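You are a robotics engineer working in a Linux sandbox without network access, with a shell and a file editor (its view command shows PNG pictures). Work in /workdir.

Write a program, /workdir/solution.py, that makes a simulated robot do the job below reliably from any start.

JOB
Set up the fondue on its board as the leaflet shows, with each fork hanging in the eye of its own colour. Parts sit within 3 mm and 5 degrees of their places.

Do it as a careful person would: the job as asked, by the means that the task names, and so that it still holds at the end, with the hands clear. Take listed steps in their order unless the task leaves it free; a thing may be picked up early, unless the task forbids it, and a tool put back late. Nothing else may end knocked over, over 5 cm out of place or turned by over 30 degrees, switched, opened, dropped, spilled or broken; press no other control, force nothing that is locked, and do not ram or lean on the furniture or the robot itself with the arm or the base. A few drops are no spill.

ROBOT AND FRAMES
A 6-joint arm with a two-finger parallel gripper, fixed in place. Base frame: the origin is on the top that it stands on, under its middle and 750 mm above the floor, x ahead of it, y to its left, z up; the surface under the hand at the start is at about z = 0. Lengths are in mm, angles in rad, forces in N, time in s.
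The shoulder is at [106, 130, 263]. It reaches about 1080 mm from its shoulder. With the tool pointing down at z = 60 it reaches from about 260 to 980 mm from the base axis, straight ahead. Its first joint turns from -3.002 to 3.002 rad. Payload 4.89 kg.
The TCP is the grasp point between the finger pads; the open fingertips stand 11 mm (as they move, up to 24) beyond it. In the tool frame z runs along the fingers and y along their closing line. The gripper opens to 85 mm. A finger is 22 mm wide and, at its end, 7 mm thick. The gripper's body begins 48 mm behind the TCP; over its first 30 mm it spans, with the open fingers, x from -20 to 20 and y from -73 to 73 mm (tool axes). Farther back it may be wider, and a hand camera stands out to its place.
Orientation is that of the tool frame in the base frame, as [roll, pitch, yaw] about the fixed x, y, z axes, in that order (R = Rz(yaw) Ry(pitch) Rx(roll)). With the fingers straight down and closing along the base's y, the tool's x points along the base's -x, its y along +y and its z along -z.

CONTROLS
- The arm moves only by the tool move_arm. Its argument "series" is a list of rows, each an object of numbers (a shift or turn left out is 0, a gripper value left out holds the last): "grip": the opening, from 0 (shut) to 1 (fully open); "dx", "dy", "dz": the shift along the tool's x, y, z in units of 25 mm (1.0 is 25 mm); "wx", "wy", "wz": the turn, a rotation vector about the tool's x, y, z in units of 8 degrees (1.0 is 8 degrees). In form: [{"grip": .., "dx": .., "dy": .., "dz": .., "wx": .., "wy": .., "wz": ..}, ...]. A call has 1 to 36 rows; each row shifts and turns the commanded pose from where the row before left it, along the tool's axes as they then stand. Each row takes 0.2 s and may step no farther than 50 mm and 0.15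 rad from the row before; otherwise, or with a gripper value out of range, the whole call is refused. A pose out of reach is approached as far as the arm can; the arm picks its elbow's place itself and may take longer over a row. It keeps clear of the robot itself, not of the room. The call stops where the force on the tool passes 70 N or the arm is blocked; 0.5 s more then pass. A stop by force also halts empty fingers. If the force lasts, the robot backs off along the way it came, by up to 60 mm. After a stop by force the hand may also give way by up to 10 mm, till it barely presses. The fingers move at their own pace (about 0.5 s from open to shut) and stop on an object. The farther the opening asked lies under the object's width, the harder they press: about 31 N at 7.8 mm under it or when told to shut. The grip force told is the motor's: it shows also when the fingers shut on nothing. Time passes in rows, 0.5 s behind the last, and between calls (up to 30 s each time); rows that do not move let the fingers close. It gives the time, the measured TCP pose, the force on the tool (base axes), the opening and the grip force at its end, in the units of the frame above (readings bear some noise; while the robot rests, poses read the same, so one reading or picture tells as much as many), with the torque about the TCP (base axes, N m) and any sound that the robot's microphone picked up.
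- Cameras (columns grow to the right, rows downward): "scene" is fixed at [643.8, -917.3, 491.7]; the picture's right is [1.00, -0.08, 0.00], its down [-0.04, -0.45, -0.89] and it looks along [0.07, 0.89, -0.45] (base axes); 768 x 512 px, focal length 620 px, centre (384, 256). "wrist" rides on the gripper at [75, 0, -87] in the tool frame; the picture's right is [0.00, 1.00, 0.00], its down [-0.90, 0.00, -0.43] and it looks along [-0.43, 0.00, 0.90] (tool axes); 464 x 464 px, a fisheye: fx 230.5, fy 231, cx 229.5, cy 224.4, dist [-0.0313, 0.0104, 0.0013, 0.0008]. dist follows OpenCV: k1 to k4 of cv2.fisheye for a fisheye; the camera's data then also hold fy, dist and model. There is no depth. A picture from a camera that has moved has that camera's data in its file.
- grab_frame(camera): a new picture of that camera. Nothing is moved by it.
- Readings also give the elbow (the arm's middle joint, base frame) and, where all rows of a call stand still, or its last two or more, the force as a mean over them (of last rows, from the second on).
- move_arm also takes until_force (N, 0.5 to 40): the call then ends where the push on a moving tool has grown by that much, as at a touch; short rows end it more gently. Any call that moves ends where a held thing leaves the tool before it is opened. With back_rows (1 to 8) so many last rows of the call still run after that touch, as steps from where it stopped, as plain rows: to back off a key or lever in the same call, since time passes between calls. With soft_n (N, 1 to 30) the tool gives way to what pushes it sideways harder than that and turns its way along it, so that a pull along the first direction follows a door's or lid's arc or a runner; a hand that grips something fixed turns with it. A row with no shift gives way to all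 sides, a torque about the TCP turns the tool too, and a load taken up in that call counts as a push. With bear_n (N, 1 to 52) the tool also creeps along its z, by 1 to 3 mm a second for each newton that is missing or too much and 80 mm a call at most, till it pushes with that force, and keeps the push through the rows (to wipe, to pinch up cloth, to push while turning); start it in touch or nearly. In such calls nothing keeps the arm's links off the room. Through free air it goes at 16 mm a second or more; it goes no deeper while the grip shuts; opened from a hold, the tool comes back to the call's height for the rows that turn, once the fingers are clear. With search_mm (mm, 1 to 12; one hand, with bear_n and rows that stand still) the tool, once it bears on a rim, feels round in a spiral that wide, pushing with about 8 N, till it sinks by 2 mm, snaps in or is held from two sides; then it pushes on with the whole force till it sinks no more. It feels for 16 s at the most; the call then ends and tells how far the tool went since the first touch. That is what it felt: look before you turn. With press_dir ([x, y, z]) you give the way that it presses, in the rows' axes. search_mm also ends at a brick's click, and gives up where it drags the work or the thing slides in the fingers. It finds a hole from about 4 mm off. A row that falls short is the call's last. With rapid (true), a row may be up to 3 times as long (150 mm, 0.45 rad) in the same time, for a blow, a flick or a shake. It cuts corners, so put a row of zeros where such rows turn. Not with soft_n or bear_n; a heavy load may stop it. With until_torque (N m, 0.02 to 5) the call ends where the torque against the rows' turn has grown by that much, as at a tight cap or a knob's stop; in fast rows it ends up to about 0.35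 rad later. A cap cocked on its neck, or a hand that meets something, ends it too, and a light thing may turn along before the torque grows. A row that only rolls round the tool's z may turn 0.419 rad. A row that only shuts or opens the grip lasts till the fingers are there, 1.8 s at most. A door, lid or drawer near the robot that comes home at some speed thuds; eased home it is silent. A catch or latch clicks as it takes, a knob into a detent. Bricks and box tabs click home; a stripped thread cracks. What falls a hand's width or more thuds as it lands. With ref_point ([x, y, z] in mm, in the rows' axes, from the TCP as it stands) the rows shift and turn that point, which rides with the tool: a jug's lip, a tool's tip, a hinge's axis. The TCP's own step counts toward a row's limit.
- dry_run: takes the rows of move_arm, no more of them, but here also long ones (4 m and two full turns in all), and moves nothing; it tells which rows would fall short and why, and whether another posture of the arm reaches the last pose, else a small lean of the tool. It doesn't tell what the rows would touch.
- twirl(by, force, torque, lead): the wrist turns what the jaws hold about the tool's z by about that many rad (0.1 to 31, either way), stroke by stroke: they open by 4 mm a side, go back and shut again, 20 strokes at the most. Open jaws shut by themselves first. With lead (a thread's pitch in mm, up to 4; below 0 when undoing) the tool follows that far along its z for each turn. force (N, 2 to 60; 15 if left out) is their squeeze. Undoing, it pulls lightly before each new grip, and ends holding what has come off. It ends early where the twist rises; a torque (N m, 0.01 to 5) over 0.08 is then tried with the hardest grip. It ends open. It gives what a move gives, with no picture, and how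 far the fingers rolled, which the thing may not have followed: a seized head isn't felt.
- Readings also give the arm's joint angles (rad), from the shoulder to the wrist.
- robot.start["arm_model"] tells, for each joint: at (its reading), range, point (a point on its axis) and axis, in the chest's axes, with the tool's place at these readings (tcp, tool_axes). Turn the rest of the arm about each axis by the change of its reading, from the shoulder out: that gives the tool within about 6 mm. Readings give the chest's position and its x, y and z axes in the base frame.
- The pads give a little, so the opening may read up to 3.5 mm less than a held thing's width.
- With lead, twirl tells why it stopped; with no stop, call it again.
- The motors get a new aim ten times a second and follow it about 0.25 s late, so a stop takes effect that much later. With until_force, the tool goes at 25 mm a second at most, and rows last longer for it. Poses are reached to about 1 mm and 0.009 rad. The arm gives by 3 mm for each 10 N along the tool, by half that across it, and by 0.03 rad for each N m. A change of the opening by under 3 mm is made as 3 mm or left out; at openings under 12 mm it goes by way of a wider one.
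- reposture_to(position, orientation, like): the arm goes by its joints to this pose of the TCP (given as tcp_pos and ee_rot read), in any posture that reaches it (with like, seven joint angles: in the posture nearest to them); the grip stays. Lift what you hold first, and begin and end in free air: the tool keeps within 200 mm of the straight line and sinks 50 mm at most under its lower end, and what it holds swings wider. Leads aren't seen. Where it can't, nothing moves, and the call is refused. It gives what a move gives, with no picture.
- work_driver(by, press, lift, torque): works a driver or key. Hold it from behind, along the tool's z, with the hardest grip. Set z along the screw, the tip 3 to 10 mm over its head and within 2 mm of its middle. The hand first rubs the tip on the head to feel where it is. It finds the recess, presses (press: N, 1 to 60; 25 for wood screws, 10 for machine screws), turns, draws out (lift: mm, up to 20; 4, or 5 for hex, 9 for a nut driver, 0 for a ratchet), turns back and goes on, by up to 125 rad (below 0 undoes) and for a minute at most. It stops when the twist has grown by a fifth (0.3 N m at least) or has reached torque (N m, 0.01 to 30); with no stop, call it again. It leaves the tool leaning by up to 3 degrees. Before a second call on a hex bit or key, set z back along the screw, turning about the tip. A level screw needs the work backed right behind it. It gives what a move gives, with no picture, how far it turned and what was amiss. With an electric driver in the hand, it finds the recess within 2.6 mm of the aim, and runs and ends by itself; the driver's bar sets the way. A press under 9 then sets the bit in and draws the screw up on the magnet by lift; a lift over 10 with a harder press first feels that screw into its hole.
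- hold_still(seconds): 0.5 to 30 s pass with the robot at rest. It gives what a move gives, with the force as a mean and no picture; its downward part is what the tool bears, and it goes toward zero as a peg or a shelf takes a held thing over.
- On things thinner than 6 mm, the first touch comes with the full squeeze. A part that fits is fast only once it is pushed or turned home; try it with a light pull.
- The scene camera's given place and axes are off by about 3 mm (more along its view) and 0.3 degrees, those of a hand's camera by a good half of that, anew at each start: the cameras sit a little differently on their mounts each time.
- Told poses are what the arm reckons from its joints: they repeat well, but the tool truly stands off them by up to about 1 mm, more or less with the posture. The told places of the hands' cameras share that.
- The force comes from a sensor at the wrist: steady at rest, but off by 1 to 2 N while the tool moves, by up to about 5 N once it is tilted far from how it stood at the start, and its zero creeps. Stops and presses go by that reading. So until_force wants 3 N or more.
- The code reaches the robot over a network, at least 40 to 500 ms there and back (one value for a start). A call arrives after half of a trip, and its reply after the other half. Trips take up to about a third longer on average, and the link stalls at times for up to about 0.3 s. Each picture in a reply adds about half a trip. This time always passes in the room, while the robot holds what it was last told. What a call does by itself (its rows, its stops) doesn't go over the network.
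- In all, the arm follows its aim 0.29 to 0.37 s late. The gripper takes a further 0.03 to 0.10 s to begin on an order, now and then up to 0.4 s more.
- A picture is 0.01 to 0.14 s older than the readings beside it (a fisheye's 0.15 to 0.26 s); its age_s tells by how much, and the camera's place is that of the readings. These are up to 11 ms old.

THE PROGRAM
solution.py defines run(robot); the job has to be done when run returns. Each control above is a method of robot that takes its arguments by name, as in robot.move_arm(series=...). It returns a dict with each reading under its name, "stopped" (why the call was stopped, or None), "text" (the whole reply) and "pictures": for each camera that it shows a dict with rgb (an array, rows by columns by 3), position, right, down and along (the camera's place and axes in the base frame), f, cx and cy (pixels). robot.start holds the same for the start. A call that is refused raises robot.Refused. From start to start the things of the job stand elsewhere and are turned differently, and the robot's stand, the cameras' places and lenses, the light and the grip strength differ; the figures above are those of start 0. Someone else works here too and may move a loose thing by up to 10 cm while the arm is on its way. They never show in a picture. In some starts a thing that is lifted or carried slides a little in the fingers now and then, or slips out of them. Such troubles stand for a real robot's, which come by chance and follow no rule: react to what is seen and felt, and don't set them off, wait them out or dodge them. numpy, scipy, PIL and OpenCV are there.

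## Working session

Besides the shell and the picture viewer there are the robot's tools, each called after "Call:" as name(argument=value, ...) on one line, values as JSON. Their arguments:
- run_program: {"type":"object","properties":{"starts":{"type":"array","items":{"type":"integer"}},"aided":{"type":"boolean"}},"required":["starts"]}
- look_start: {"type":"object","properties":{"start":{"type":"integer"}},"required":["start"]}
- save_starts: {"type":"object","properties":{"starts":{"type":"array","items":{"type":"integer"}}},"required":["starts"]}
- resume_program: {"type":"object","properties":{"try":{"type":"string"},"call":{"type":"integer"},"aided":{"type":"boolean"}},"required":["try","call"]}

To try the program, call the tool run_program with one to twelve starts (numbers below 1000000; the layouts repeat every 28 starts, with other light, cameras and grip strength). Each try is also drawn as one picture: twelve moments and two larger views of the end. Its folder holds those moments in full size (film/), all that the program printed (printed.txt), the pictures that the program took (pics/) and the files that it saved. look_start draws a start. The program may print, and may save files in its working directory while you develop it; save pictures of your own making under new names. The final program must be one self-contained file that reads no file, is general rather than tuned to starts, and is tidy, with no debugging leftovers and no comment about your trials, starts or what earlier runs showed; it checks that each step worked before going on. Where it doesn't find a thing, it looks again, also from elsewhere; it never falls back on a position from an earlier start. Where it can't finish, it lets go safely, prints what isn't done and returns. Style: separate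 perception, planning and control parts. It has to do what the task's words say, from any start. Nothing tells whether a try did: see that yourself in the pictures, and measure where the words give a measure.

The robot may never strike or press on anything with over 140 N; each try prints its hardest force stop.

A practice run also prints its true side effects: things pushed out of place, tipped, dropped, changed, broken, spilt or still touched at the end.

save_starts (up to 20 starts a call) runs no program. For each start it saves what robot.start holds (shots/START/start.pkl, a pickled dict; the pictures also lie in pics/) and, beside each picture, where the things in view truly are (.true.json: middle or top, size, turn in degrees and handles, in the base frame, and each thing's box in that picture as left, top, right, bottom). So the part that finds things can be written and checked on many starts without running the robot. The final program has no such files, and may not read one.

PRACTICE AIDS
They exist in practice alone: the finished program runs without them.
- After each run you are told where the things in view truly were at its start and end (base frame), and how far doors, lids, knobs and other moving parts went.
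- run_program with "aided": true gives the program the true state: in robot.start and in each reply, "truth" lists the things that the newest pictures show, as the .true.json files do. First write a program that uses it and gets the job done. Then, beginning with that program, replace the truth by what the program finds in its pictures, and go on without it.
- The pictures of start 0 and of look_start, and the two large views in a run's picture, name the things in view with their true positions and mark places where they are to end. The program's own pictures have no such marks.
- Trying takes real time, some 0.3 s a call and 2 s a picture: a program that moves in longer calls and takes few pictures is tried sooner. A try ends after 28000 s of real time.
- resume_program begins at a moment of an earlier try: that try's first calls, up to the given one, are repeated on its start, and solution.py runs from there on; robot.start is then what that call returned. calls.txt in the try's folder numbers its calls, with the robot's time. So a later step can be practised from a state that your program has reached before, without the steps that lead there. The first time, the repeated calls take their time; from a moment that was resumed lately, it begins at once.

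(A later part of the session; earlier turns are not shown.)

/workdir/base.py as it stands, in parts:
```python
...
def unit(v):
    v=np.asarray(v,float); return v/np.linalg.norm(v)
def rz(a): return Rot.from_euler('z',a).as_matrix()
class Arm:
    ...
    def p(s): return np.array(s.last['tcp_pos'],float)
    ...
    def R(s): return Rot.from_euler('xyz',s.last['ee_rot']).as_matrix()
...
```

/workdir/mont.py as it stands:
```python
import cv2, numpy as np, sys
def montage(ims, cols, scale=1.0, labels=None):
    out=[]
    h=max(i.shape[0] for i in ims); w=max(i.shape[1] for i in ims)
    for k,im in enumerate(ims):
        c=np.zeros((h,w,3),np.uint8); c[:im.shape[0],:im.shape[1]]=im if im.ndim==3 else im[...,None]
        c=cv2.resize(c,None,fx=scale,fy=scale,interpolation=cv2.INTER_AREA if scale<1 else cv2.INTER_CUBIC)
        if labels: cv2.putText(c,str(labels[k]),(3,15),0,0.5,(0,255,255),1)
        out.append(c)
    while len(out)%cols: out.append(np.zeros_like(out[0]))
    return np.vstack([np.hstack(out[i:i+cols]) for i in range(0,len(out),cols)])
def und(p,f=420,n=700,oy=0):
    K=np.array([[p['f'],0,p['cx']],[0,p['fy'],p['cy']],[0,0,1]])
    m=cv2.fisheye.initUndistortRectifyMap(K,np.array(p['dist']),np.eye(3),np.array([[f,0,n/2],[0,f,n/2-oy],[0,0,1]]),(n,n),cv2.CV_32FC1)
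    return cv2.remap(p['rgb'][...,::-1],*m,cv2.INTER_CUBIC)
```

View /workdir/v/a.png

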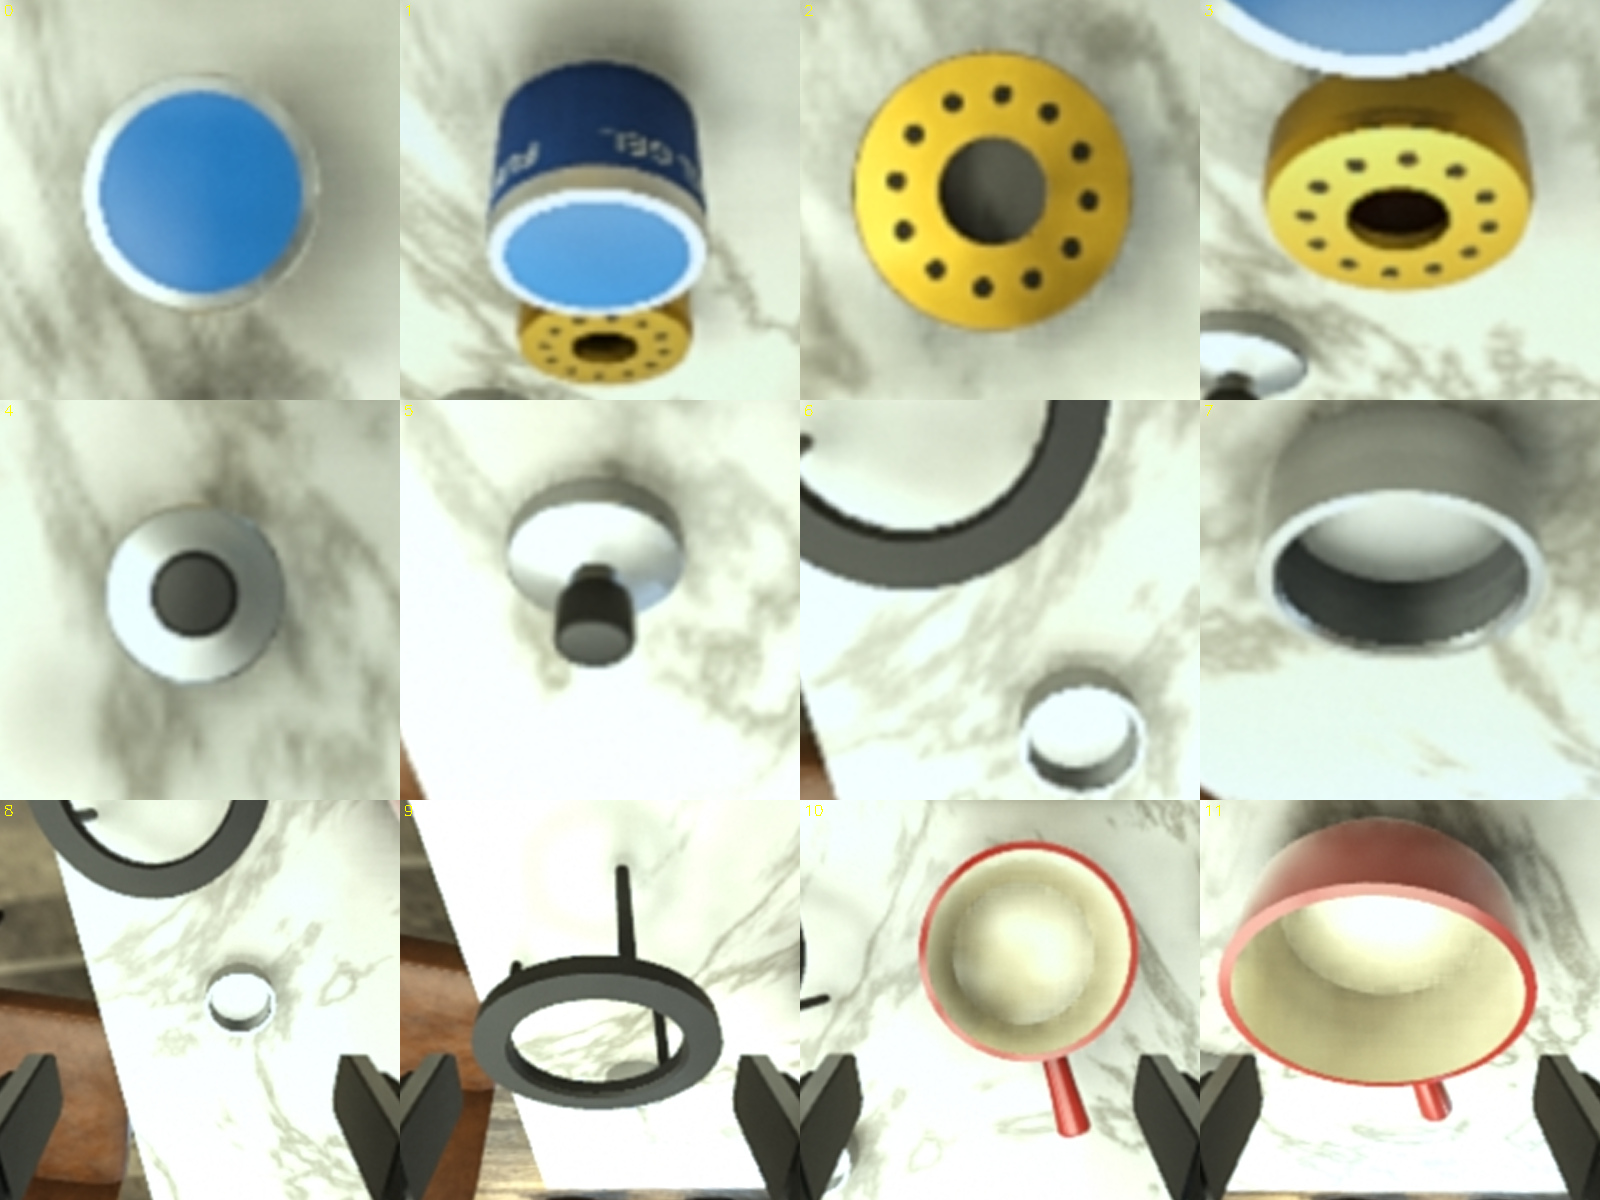

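View /workdir/v/b.png

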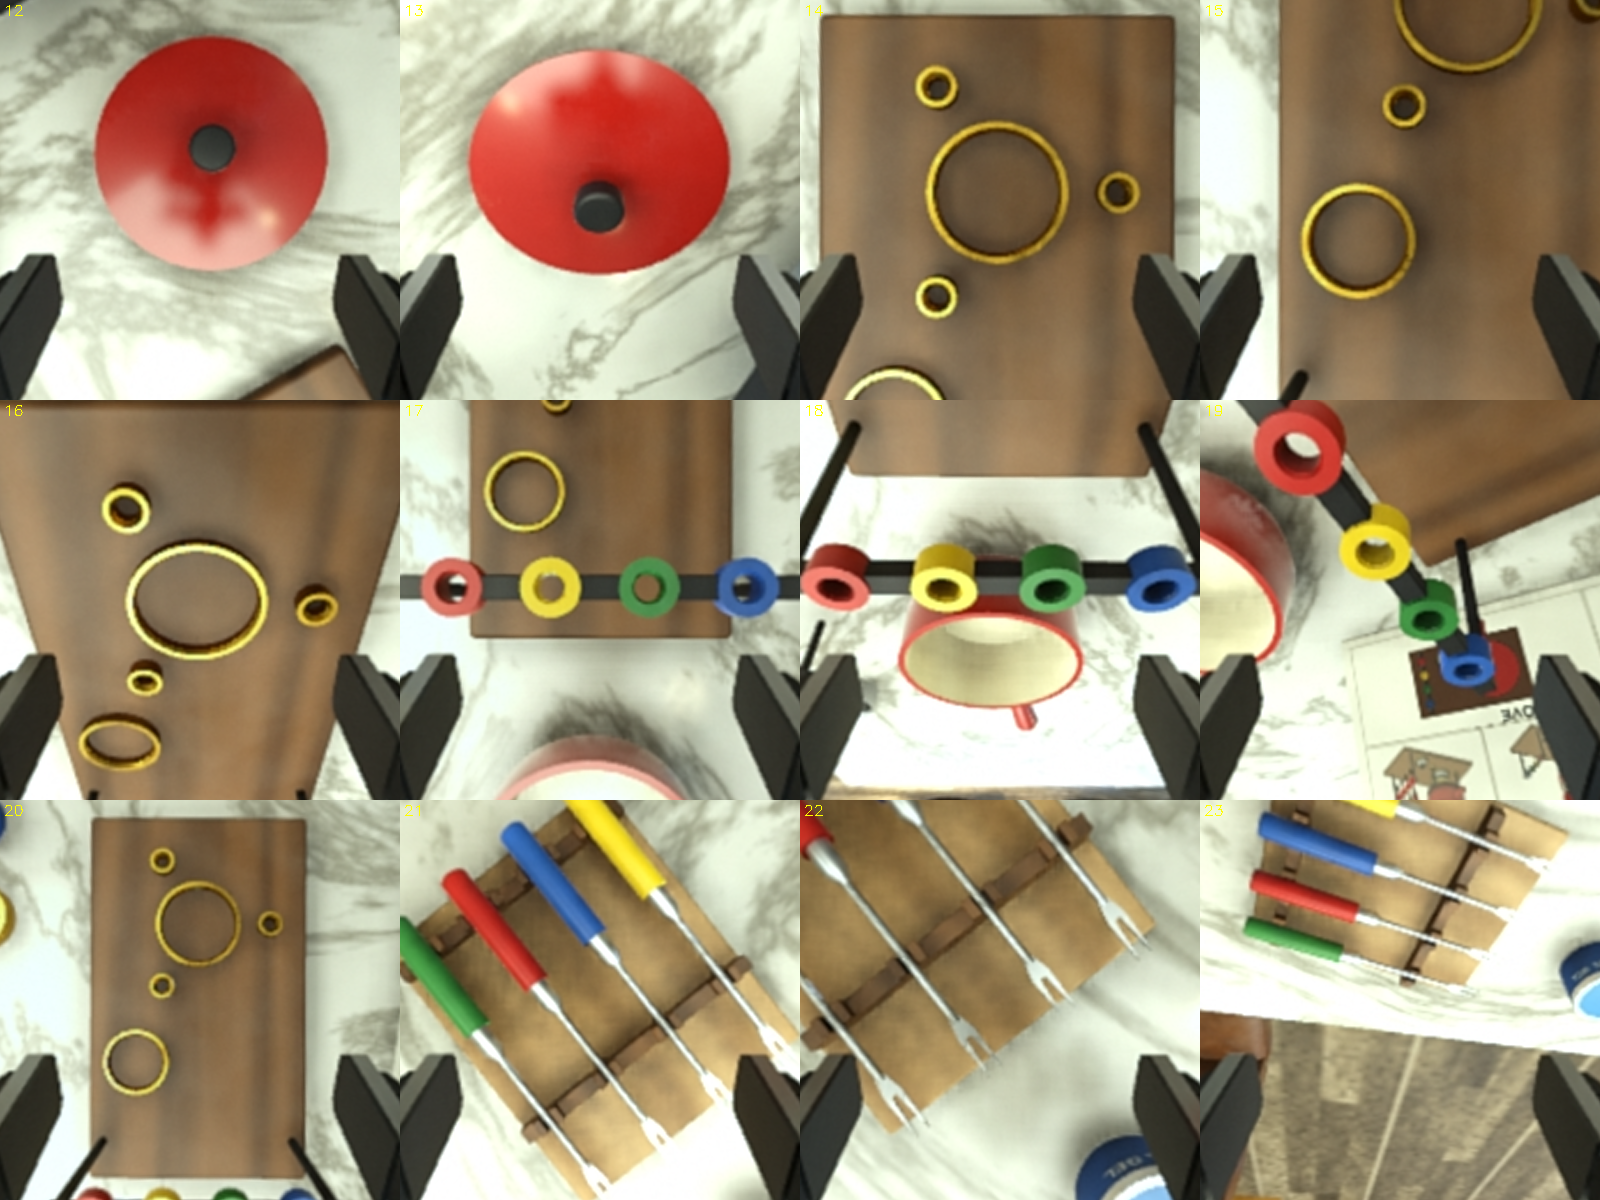

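```bash
cd /workdir; cat > cam0.py <<'E'
from base import *
from mont import montage
def proj(p,P):
    M=np.array([p['right'],p['down'],p['along']]); X=(np.asarray(P,float)-p['position'])@M.T
    if p.get('model')=='fisheye':
        r=np.hypot(X[...,0],X[...,1])+1e-9; t=np.arctan2(r,X[...,2]); k=p['dist']
        td=t*(1+k[0]*t**2+k[1]*t**4+k[2]*t**6+k[3]*t**8)
        return np.stack([p['f']*td*X[...,0]/r+p['cx'],p['fy']*td*X[...,1]/r+p['cy']],-1)
    return np.stack([p['f']*X[...,0]/X[...,2]+p['cx'],p['f']*X[...,1]/X[...,2]+p['cy']],-1)
def rect(p,o,u,v,w,h,s,grid=0):
    a,b=np.meshgrid((np.arange(int(w*s))-w*s/2)/s,(np.arange(int(h*s))-h*s/2)/s)
    P=np.array(o,float)+a[...,None]*np.array(u,float)-b[...,None]*np.array(v,float)
    uv=proj(p,P).astype(np.float32)
    im=cv2.remap(np.ascontiguousarray(p['rgb'][...,::-1]),uv[...,0],uv[...,1],cv2.INTER_CUBIC)
    if grid:
        ov=im.copy()
        for g in np.arange(-int(max(w,h)/2/grid)*grid,max(w,h)/2+1,grid):
            col=(255,0,255) if g==0 else (255,255,0)
            cv2.line(ov,(int(w*s/2+g*s),0),(int(w*s/2+g*s),int(h*s)),col,1); cv2.line(ov,(0,int(h*s/2+g*s)),(int(w*s),int(h*s/2+g*s)),col,1)
        im=cv2.addWeighted(im,0.7,ov,0.3,0)
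    return im
def start(i):
    d=pickle.load(open(f'/workdir/shots/{i}/start.pkl','rb'))
    T=json.load(open(f'/workdir/shots/{i}/pics/000_scene.true.json'))['things']
    return d,T
E
python3 -c "
from cam0 import *
ims=[]
# side elevations from scene pictures
def side(i,name,w,h,s,zc):
    d,T=start(i); t=[x for x in T if name in x['name']][0]; p=d['pictures']['scene']
    c=np.array(t['centre']); c[2]=zc; a=c-p['position']; a=unit(a); u=unit(np.cross(a,[0,0,1]))
    return rect(p,c,u,[0,0,1],w,h,s,10)
for i,n in [(10,'pot'),(26,'pot'),(10,'stand'),(26,'stand'),(21,'lid'),(0,'lid')]:
    ims.append(side(i,'fondue pot' if n=='pot' else n,200,140,2.6,40))
cv2.imwrite('v/a.png',montage(ims,3))
ims=[];L=[]
for i in range(28):
    d,T=start(i); t=[x for x in T if 'leaf' in x['name']]
    if not t: continue
    t=t[0]; R=rz(np.radians(t['yaw'])); al=np.radians(62)
    up=R@[0,np.cos(al),np.sin(al)]
    ims.append(rect(d['pictures']['scene'],np.array(t['centre'])+R@[0,-27,0],R[:,0],up,460,330,0.85)); L.append(i)
cv2.imwrite('v/b.png',montage(ims,4,1,L))
"
```

```text
(no output)
```

View /workdir/v/a.png

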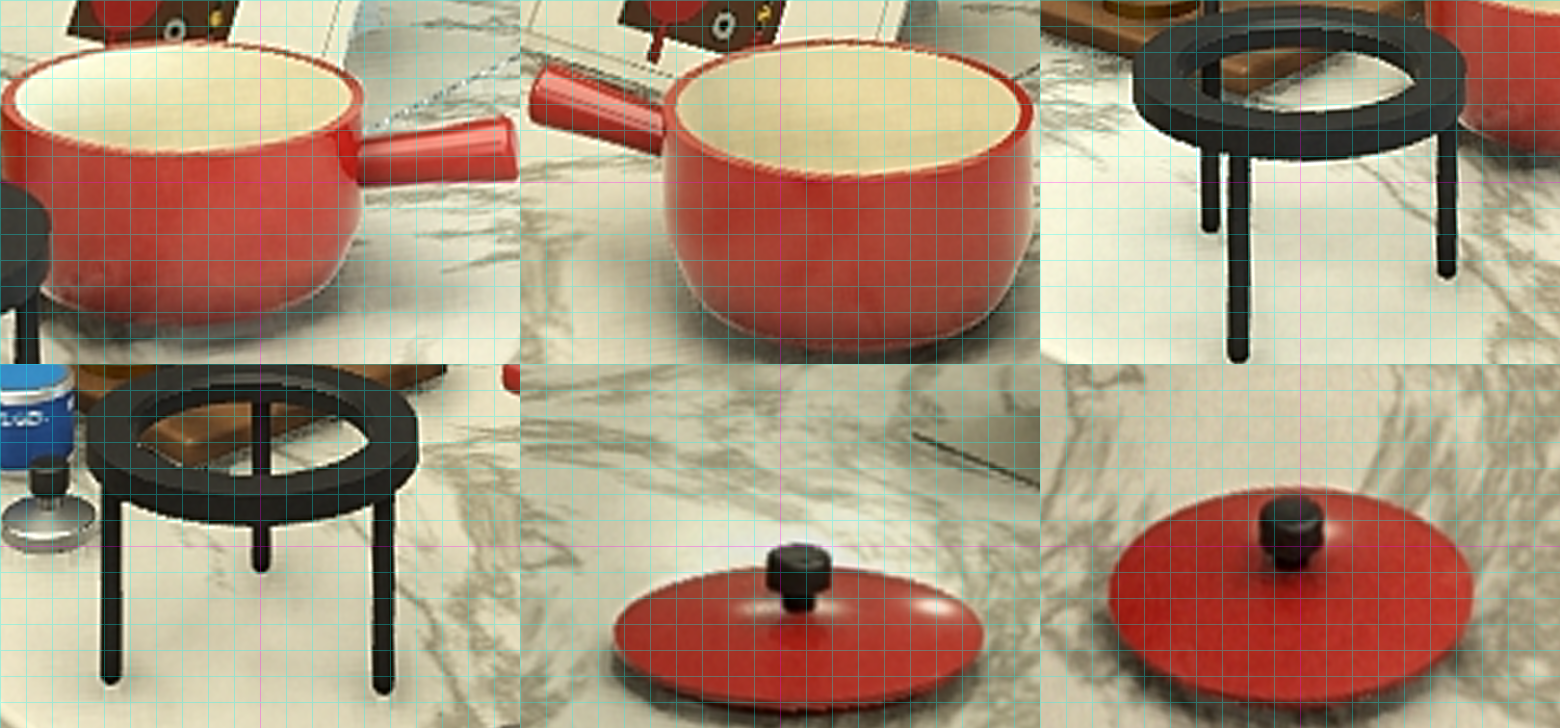

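View /workdir/v/b.png

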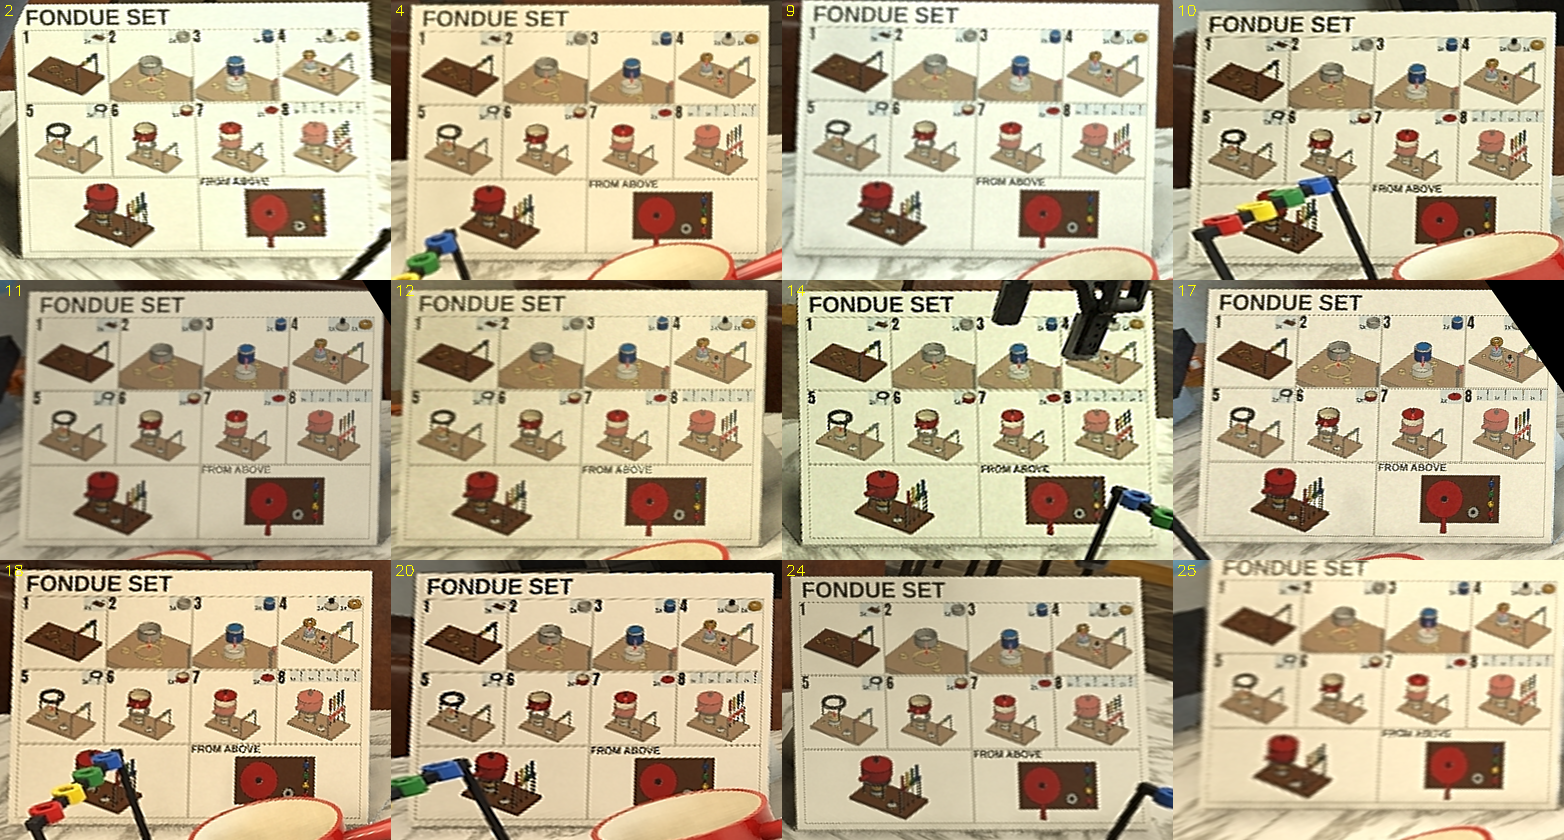

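```bash
cd /workdir; cat > meas.py <<'E'
from cam0 import *
from scipy.optimize import least_squares
from scipy.ndimage import map_coordinates, gaussian_filter
def corr(p,c):
    q=dict(p); M=np.column_stack([p['right'],p['down'],p['along']]); M2=M@Rot.from_rotvec(np.array(c[3:6])*1e-3).as_matrix()
    q['position']=p['position']+M@c[:3]; q['right'],q['down'],q['along']=M2.T; return q
def circ(c,r,z,n=48):
    a=np.arange(n)*2*np.pi/n; o=np.stack([np.cos(a),np.sin(a),0*a],1)
    return np.array([c[0],c[1],z])+r*o,o
def line(a,b,out,n=20):
    t=(np.arange(n)+.5)/n; return np.array(a)+t[:,None]*(np.array(b,float)-a),np.tile(np.array(out,float),(n,1))
def measure(p,P,O,w,signed,rng):
    uv=proj(p,P); T=np.cross([0,0,1],O); t=proj(p,P+T*.1)-uv; n=np.stack([t[:,1],-t[:,0]],1); n/=np.linalg.norm(n,axis=1)[:,None]
    n*=np.sign(np.sum(n*(proj(p,P+O*.1)-uv),1))[:,None]
    s=np.arange(-rng-1,rng+1.01,.25); q=uv[:,None]+s[None,:,None]*n[:,None]
    f=p['rgb'].astype(np.float32)@np.array(w,np.float32)
    pr=map_coordinates(f,[q[...,1],q[...,0]],order=3,mode='nearest')
    g=-(pr[:,4:]-pr[:,:-4]); g=g if signed else np.abs(g); ss=s[2:-2]
    k=np.clip((g*np.exp(-.5*(ss/rng)**2)).argmax(1),1,len(ss)-2); i=np.arange(len(k))
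    a,b,c=g[i,k-1],g[i,k],g[i,k+1]; d=ss[k]+.25*np.clip(.5*(a-c)/(a-2*b+c-1e-9),-1,1)
    ok=(b>8)&(np.abs(d)<rng)&(uv[:,1]<285)&(np.hypot(uv[:,0]-230,uv[:,1]-225)<200)
    return uv+d[:,None]*n,n,ok
def run_fit(pics,model,D,fixed=(),rngs=(4,3,2,1.5,1.2),cam0=np.zeros(6),fitcam=True):
    keys=[k for k in D if k not in fixed]; x=np.r_[cam0,[D[k] for k in keys]]; x00=x.copy()
    def un(x): d=dict(D); d.update(zip(keys,x[6:])); return d
    for rng in rngs:
        obs=[]
        for vi,p in pics:
            q=corr(p,x[:6]); obs.append([measure(q,P,O,w,sg,rng)+(vis,) for (P,O),w,sg,vis in model(un(x),vi,q['position'])])
        def res(x):
            r=[(x[:6]-x00[:6])/np.array([2,2,2,3,3,3])*(1 if fitcam else 1000),(x[6:]-x00[6:])*.05]
            for (vi,p),ob in zip(pics,obs):
                q=corr(p,x[:6])
                for ((P,O),w,sg,_),(m,n,ok,vis) in zip(model(un(x),vi,q['position']),ob):
                    r.append(np.sum((proj(q,P)-m)*n,1)[ok&vis])
            return np.concatenate(r)
        s=least_squares(res,x,loss='cauchy',f_scale=.4,max_nfev=15); x=s.x
    print('cam',x[:6],'mad',np.median(np.abs(s.fun)).round(3),len(s.fun)); d=un(x); print({k:round(float(v),2) for k,v in d.items()})
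    return d,x[:6]
def facing(PO,cam,s=1): return s*np.sum((cam-PO[0])*PO[1],1)>8
ALL=True
if __name__=='__main__':
    S=pickle.load(open('runs/005_start10/shots.pkl','rb'))
    Y=(.5,.7,-.2); 
    D=dict(x=539,y=-148,yaw=0,zt=15,hx=150,hy=90,cx=-60,cy=0,ro=34.5,ri=31,zr=21,sr=55,so=9.5,si=6,zs=23,nx=35,ny=-50,no=26.5,ni=23.5,zn=20,ex=120,ed=36,eo=11,ei=5.5,ze=135)
    def board(d,vi,cam):
        R=rz(np.radians(d['yaw'])); o=np.array([d['x'],d['y'],0]); out=[]
        def add(PO,w,sg=1,f=0):
            PO=(PO[0]@R.T+o,PO[1]@R.T); out.append((PO,w,sg,facing(PO,cam,f) if f else np.ones(len(PO[0]),bool)))
        N=lambda w:tuple(-a for a in w)
        c=(d['cx'],d['cy']); add(circ(c,d['ro'],d['zr']),Y); add(circ(c,d['ri'],d['zr']),N(Y))
        for a in (90,210,330):
            cc=c+d['sr']*np.array([np.cos(np.radians(a)),np.sin(np.radians(a))]); add(circ(cc,d['so'],d['zs'],20),Y); add(circ(cc,d['si'],d['zs'],16),N(Y))
        c=(d['nx'],d['ny']); add(circ(c,d['no'],d['zn']),Y); add(circ(c,d['ni'],d['zn']),N(Y))
        for k,w in enumerate([(1,-.5,-.3),(.5,.5,-.8),(-.6,1,-.4),(-.6,-.2,1)]):
            c=(d['ex'],(k-1.5)*d['ed']); add(circ(c,d['eo'],d['ze'],24),w,1,-1 if vi in(18,19) else 0); add(circ(c,d['ei'],d['ze'],16),(.33,.33,.33),0)
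        hx,hy,z=d['hx'],d['hy'],d['zt']; L=(-.2,-.3,-.5)
        add(line((-hx,-hy,z),(hx,-hy,z),(0,-1,0)),L,1,-1);add(line((-hx,hy,z),(hx,hy,z),(0,1,0)),L,1,-1);add(line((-hx,-hy,z),(-hx,hy,z),(-1,0,0)),L,1,-1);add(line((hx,-hy,z),(hx,hy,z),(1,0,0)),L,1,-1)
        return out
    pics=[(i,S[i]['pic']) for i in range(14,21)]
    d,c=run_fit(pics,board,D,fixed=('ze',),cam0=np.array([1.2,1.5,0,0,0,0]))
    pickle.dump((d,c),open('v/board.pkl','wb'))
    ims=[]
    for vi,p in pics[:6]:
        q=corr(p,c); im=cv2.resize(p['rgb'][...,::-1],None,fx=3,fy=3,interpolation=cv2.INTER_CUBIC)
        for (P,O),w,sg,vis in board(d,vi,q['position']):
            for u in proj(q,P)[vis]: cv2.circle(im,tuple(((u+.5)*3-.5).round().astype(int).tolist()),1,(255,0,255),-1)
        ims.append(im[420:920,420:960])
    cv2.imwrite('v/a.png',montage(ims,3))
E
python3 meas.py
```

```text
cam [ 0.67  1.46 -2.4  -4.25  1.07 -1.38] mad 0.174 2136
{'x': 539.6, 'y': -148.52, 'yaw': -0.03, 'zt': 14.44, 'hx': 149.82, 'hy': 89.68, 'cx': -60.02, 'cy': -0.0, 'ro': 34.17, 'ri': 31.01, 'zr': 23.98, 'sr': 58.02, 'so': 9.69, 'si': 6.77, 'zs': 26.15, 'nx': 51.95, 'ny': -50.07, 'no': 20.05, 'ni': 23.02, 'zn': 23.45, 'ex': 118.02, 'ed': 37.81, 'eo': 11.39, 'ei': 6.32, 'ze': 135.0}
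```

View /workdir/v/a.png

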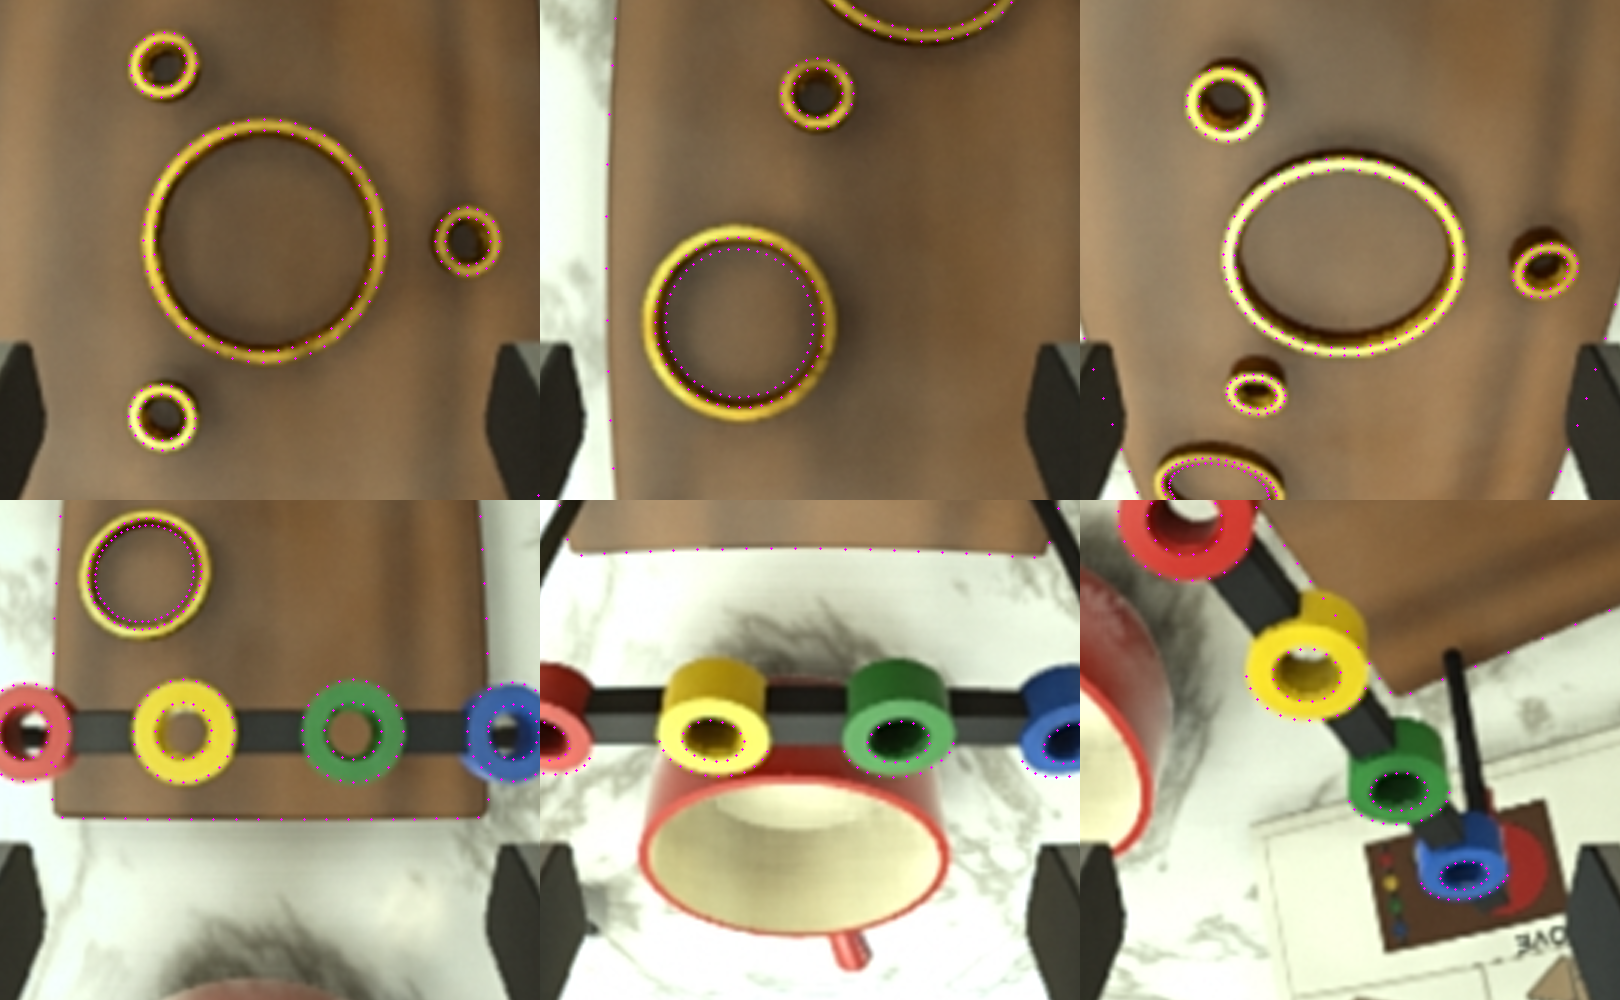

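```bash
cd /workdir; cat > meas2.py <<'E'
from meas import *
S=pickle.load(open('runs/005_start10/shots.pkl','rb'))
d,c=pickle.load(open('v/board.pkl','rb'))
L=(.33,.33,.33); N=lambda w:tuple(-a for a in w)
ims=[]
def part(name,views,D,circles,fixed=()):
    def model(d,vi,cam):
        out=[]
        for r,z,w,sg,f in circles:
            PO=circ((d['x'],d['y']),d[r],d[z]); vis=facing(PO,cam,f) if f else np.ones(48,bool)
            if f==-1: vis=~facing(PO,cam,1)
            out.append((PO,w,sg,vis))
        return out
    print(name); pics=[(i,S[i]['pic']) for i in views]
    d,_=run_fit(pics,model,D,fixed,cam0=c,fitcam=False)
    for vi,p in pics[-2:]:
        q=corr(p,c); k=4 if name not in('pot','stand','lid') else 2
        im=cv2.resize(p['rgb'][...,::-1],None,fx=k,fy=k,interpolation=cv2.INTER_CUBIC)
        for (P,O),w,sg,vis in model(d,vi,q['position']):
            for u in proj(q,P)[vis]: cv2.circle(im,tuple(((u+.5)*k-.5).round().astype(int).tolist()),1,(255,0,255),-1)
        u=(proj(q,[d['x'],d['y'],d['zt']*.7])*k).astype(int); ims.append(im[u[1]-190:u[1]+190,u[0]-190:u[0]+190])
part('tin',[0,1],dict(x=387,y=-338,zt=40,ro=24,ri=21,rb=24,zb=0),[('ro','zt',L,0,0),('ri','zt',(-.7,0,.7),1,0),('rb','zb',N(L),1,1)],('zb',))
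part('ring',[2,3],dict(x=470,y=-335,zt=16,ro=28.5,ri=11,rb=28.5,zb=0),[('ro','zt',(.5,.3,-.8),1,0),('ri','zt',N((.5,.7,-.2)),1,0)],('zb',))
part('snuffer',[4,5],dict(x=551,y=-383,zt=31,ro=8,z2=7,r2=21),[('ro','zt',N(L),1,-1),('r2','z2',L,0,0)])
part('cup',[6,8,7],dict(x=989,y=-322,zt=24,ro=29,ri=26,zf=3,rf=26),[('ro','zt',L,0,0),('ri','zt',N(L),1,0),('rf','zf',L,1,-1)])
part('stand',[6,8,9],dict(x=817,y=-358,zt=86,ro=64,ri=46,zb=74),[('ro','zt',N(L),1,-1),('ri','zt',L,1,1),('ro','zb',N(L),1,1),('ri','zb',L,1,-1)])
part('pot',[18,10,11],dict(x=820,y=-153,zt=72,ro=70,ri=66),[('ro','zt',(1,-.5,-.5),1,-1),('ri','zt',(-1,1,0),1,0)])
part('lid',[12,13],dict(x=250,y=-68,zt=39,rk=12,ro=71,zo=9),[('rk','zt',(-1,0,0),1,-1),('ro','zo',(1,-.5,-.5),1,0)])
cv2.imwrite('v/a.png',montage(ims,5))
E
python3 meas2.py; sed -i 's/nx=35,ny=-50,no=26.5,ni=23.5,zn=20,ex=120,ed=36,eo=11,ei=5.5/nx=52,ny=-50,no=26,ni=23,zn=24,ex=118,ed=38,eo=11.5,ei=6.5/; s/zr=21,sr=55/zr=24,sr=58/; s/zs=23/zs=26/; s/fixed=(.ze.,)/fixed=("zr",)/; s/v\/a.png/v\/c.png/' meas.py; python3 meas.py
```

```text
tin
cam [ 0.67  1.46 -2.4  -4.25  1.07 -1.38] mad 0.24 210
{'x': 387.69, 'y': -337.86, 'zt': 39.46, 'ro': 23.25, 'ri': 19.93, 'rb': 21.73, 'zb': 0.0}
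ring
cam [ 0.67  1.46 -2.4  -4.25  1.07 -1.38] mad 0.125 193
{'x': 470.6, 'y': -335.46, 'zt': 15.32, 'ro': 27.1, 'ri': 10.67, 'rb': 28.5, 'zb': 0.0}
snuffer
cam [ 0.67  1.46 -2.4  -4.25  1.07 -1.38] mad 0.202 173
{'x': 552.0, 'y': -383.54, 'zt': 29.22, 'ro': 8.63, 'z2': 7.51, 'r2': 20.08}
cup
cam [ 0.67  1.46 -2.4  -4.25  1.07 -1.38] mad 0.164 273
{'x': 988.13, 'y': -322.07, 'zt': 24.22, 'ro': 28.87, 'ri': 25.5, 'zf': 4.02, 'rf': 24.97}
stand
cam [ 0.67  1.46 -2.4  -4.25  1.07 -1.38] mad 0.131 279
{'x': 817.03, 'y': -358.44, 'zt': 84.4, 'ro': 63.73, 'ri': 45.8, 'zb': 73.92}
pot
cam [ 0.67  1.46 -2.4  -4.25  1.07 -1.38] mad 0.166 256
{'x': 820.05, 'y': -154.17, 'zt': 70.79, 'ro': 70.03, 'ri': 64.89}
lid
cam [ 0.67  1.46 -2.4  -4.25  1.07 -1.38] mad 0.102 171
{'x': 250.7, 'y': -69.03, 'zt': 37.01, 'rk': 12.51, 'ro': 70.77, 'zo': 9.2}
cam [ 1.05  0.9  -2.37 -5.08  0.84 -0.97] mad 0.146 2239
{'x': 539.19, 'y': -148.12, 'yaw': -0.03, 'zt': 13.95, 'hx': 149.97, 'hy': 89.8, 'cx': -59.99, 'cy': -0.07, 'ro': 34.15, 'ri': 31.0, 'zr': 24.0, 'sr': 58.03, 'so': 9.69, 'si': 6.78, 'zs': 25.94, 'nx': 52.04, 'ny': -50.2, 'no': 26.22, 'ni': 23.02, 'zn': 23.56, 'ex': 118.23, 'ed': 38.05, 'eo': 11.58, 'ei': 6.36, 'ze': 133.89}
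```

View /workdir/v/a.png

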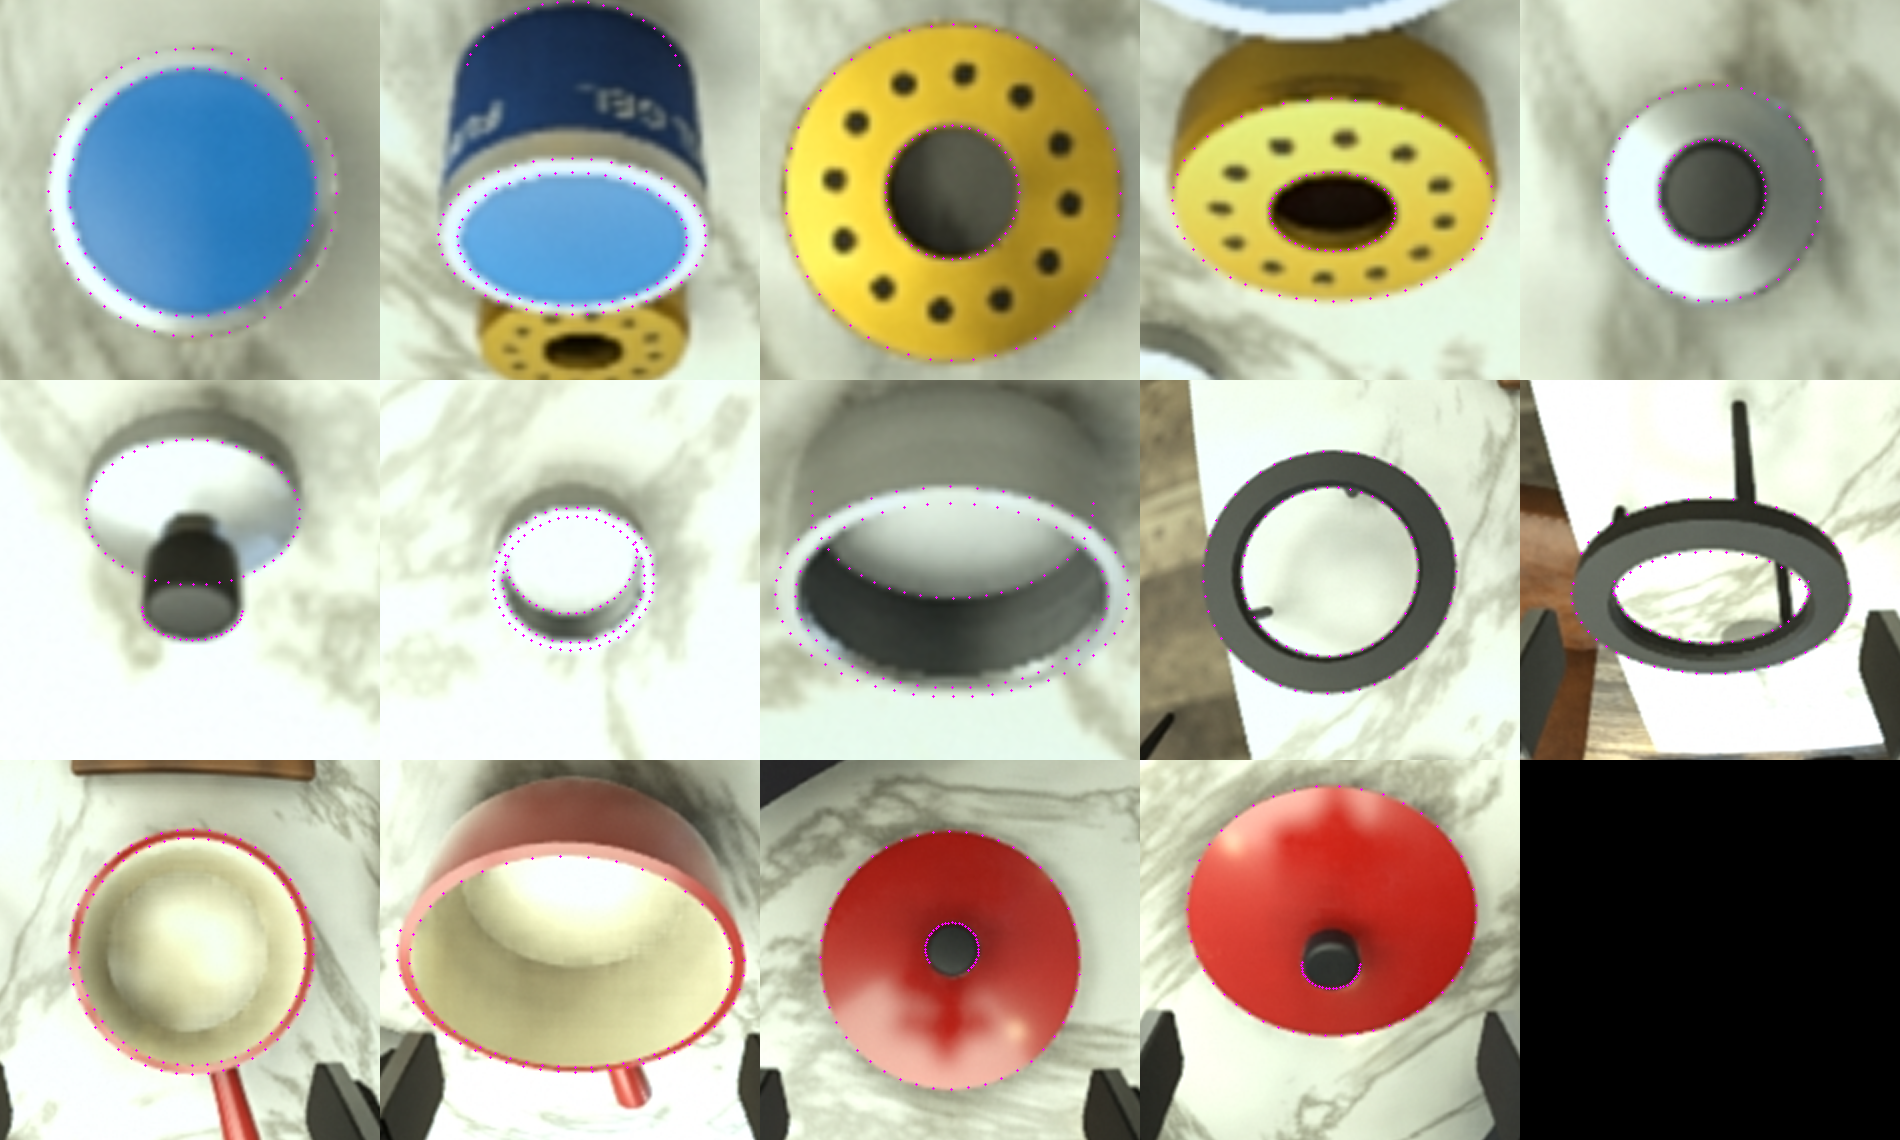

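```bash
cd /workdir; cat > m3.py <<'E'
from meas import *
S=pickle.load(open('runs/005_start10/shots.pkl','rb'))
d,c=pickle.load(open('v/board.pkl','rb'))
R=rz(np.radians(-12))
a=rect(corr(S[21]['pic'],c),[226.5,-297.5,20],R[:,0],R[:,1],220,170,4,10)
b=rect(corr(S[22]['pic'],c),[226.5,-297.5,20]+R[:,0]*50,R[:,0],R[:,1],120,113,6,10)
R=rz(np.radians(16))
e=rect(corr(S[10]['pic'],c),[820,-154,58]+R[:,0]*90,R[:,0],R[:,1],120,80,4,10)
dd,T=start(21); t=[x for x in T if 'fork' in x['name']][0]; R=rz(np.radians(t['yaw']+90))
f=rect(dd['pictures']['scene'],t['centre'],R[:,0],[0,0,1],220,80,4,10)
cv2.imwrite('v/a.png',np.vstack([np.hstack([a,np.pad(b,((0,2),(0,0),(0,0)))]),np.hstack([f,e,np.zeros((320,240,3),np.uint8)])]))
ims=[]
for i in (1,3,5,10,21,22):
    dd,T=start(i); ims.append(rect(dd['pictures']['scene'],[0,0,100],[1,0,0],[0,1,0],600,500,.9,50))
cv2.imwrite('v/b.png',montage(ims,3))
E
python3 m3.py
```

```text
(no output)
```

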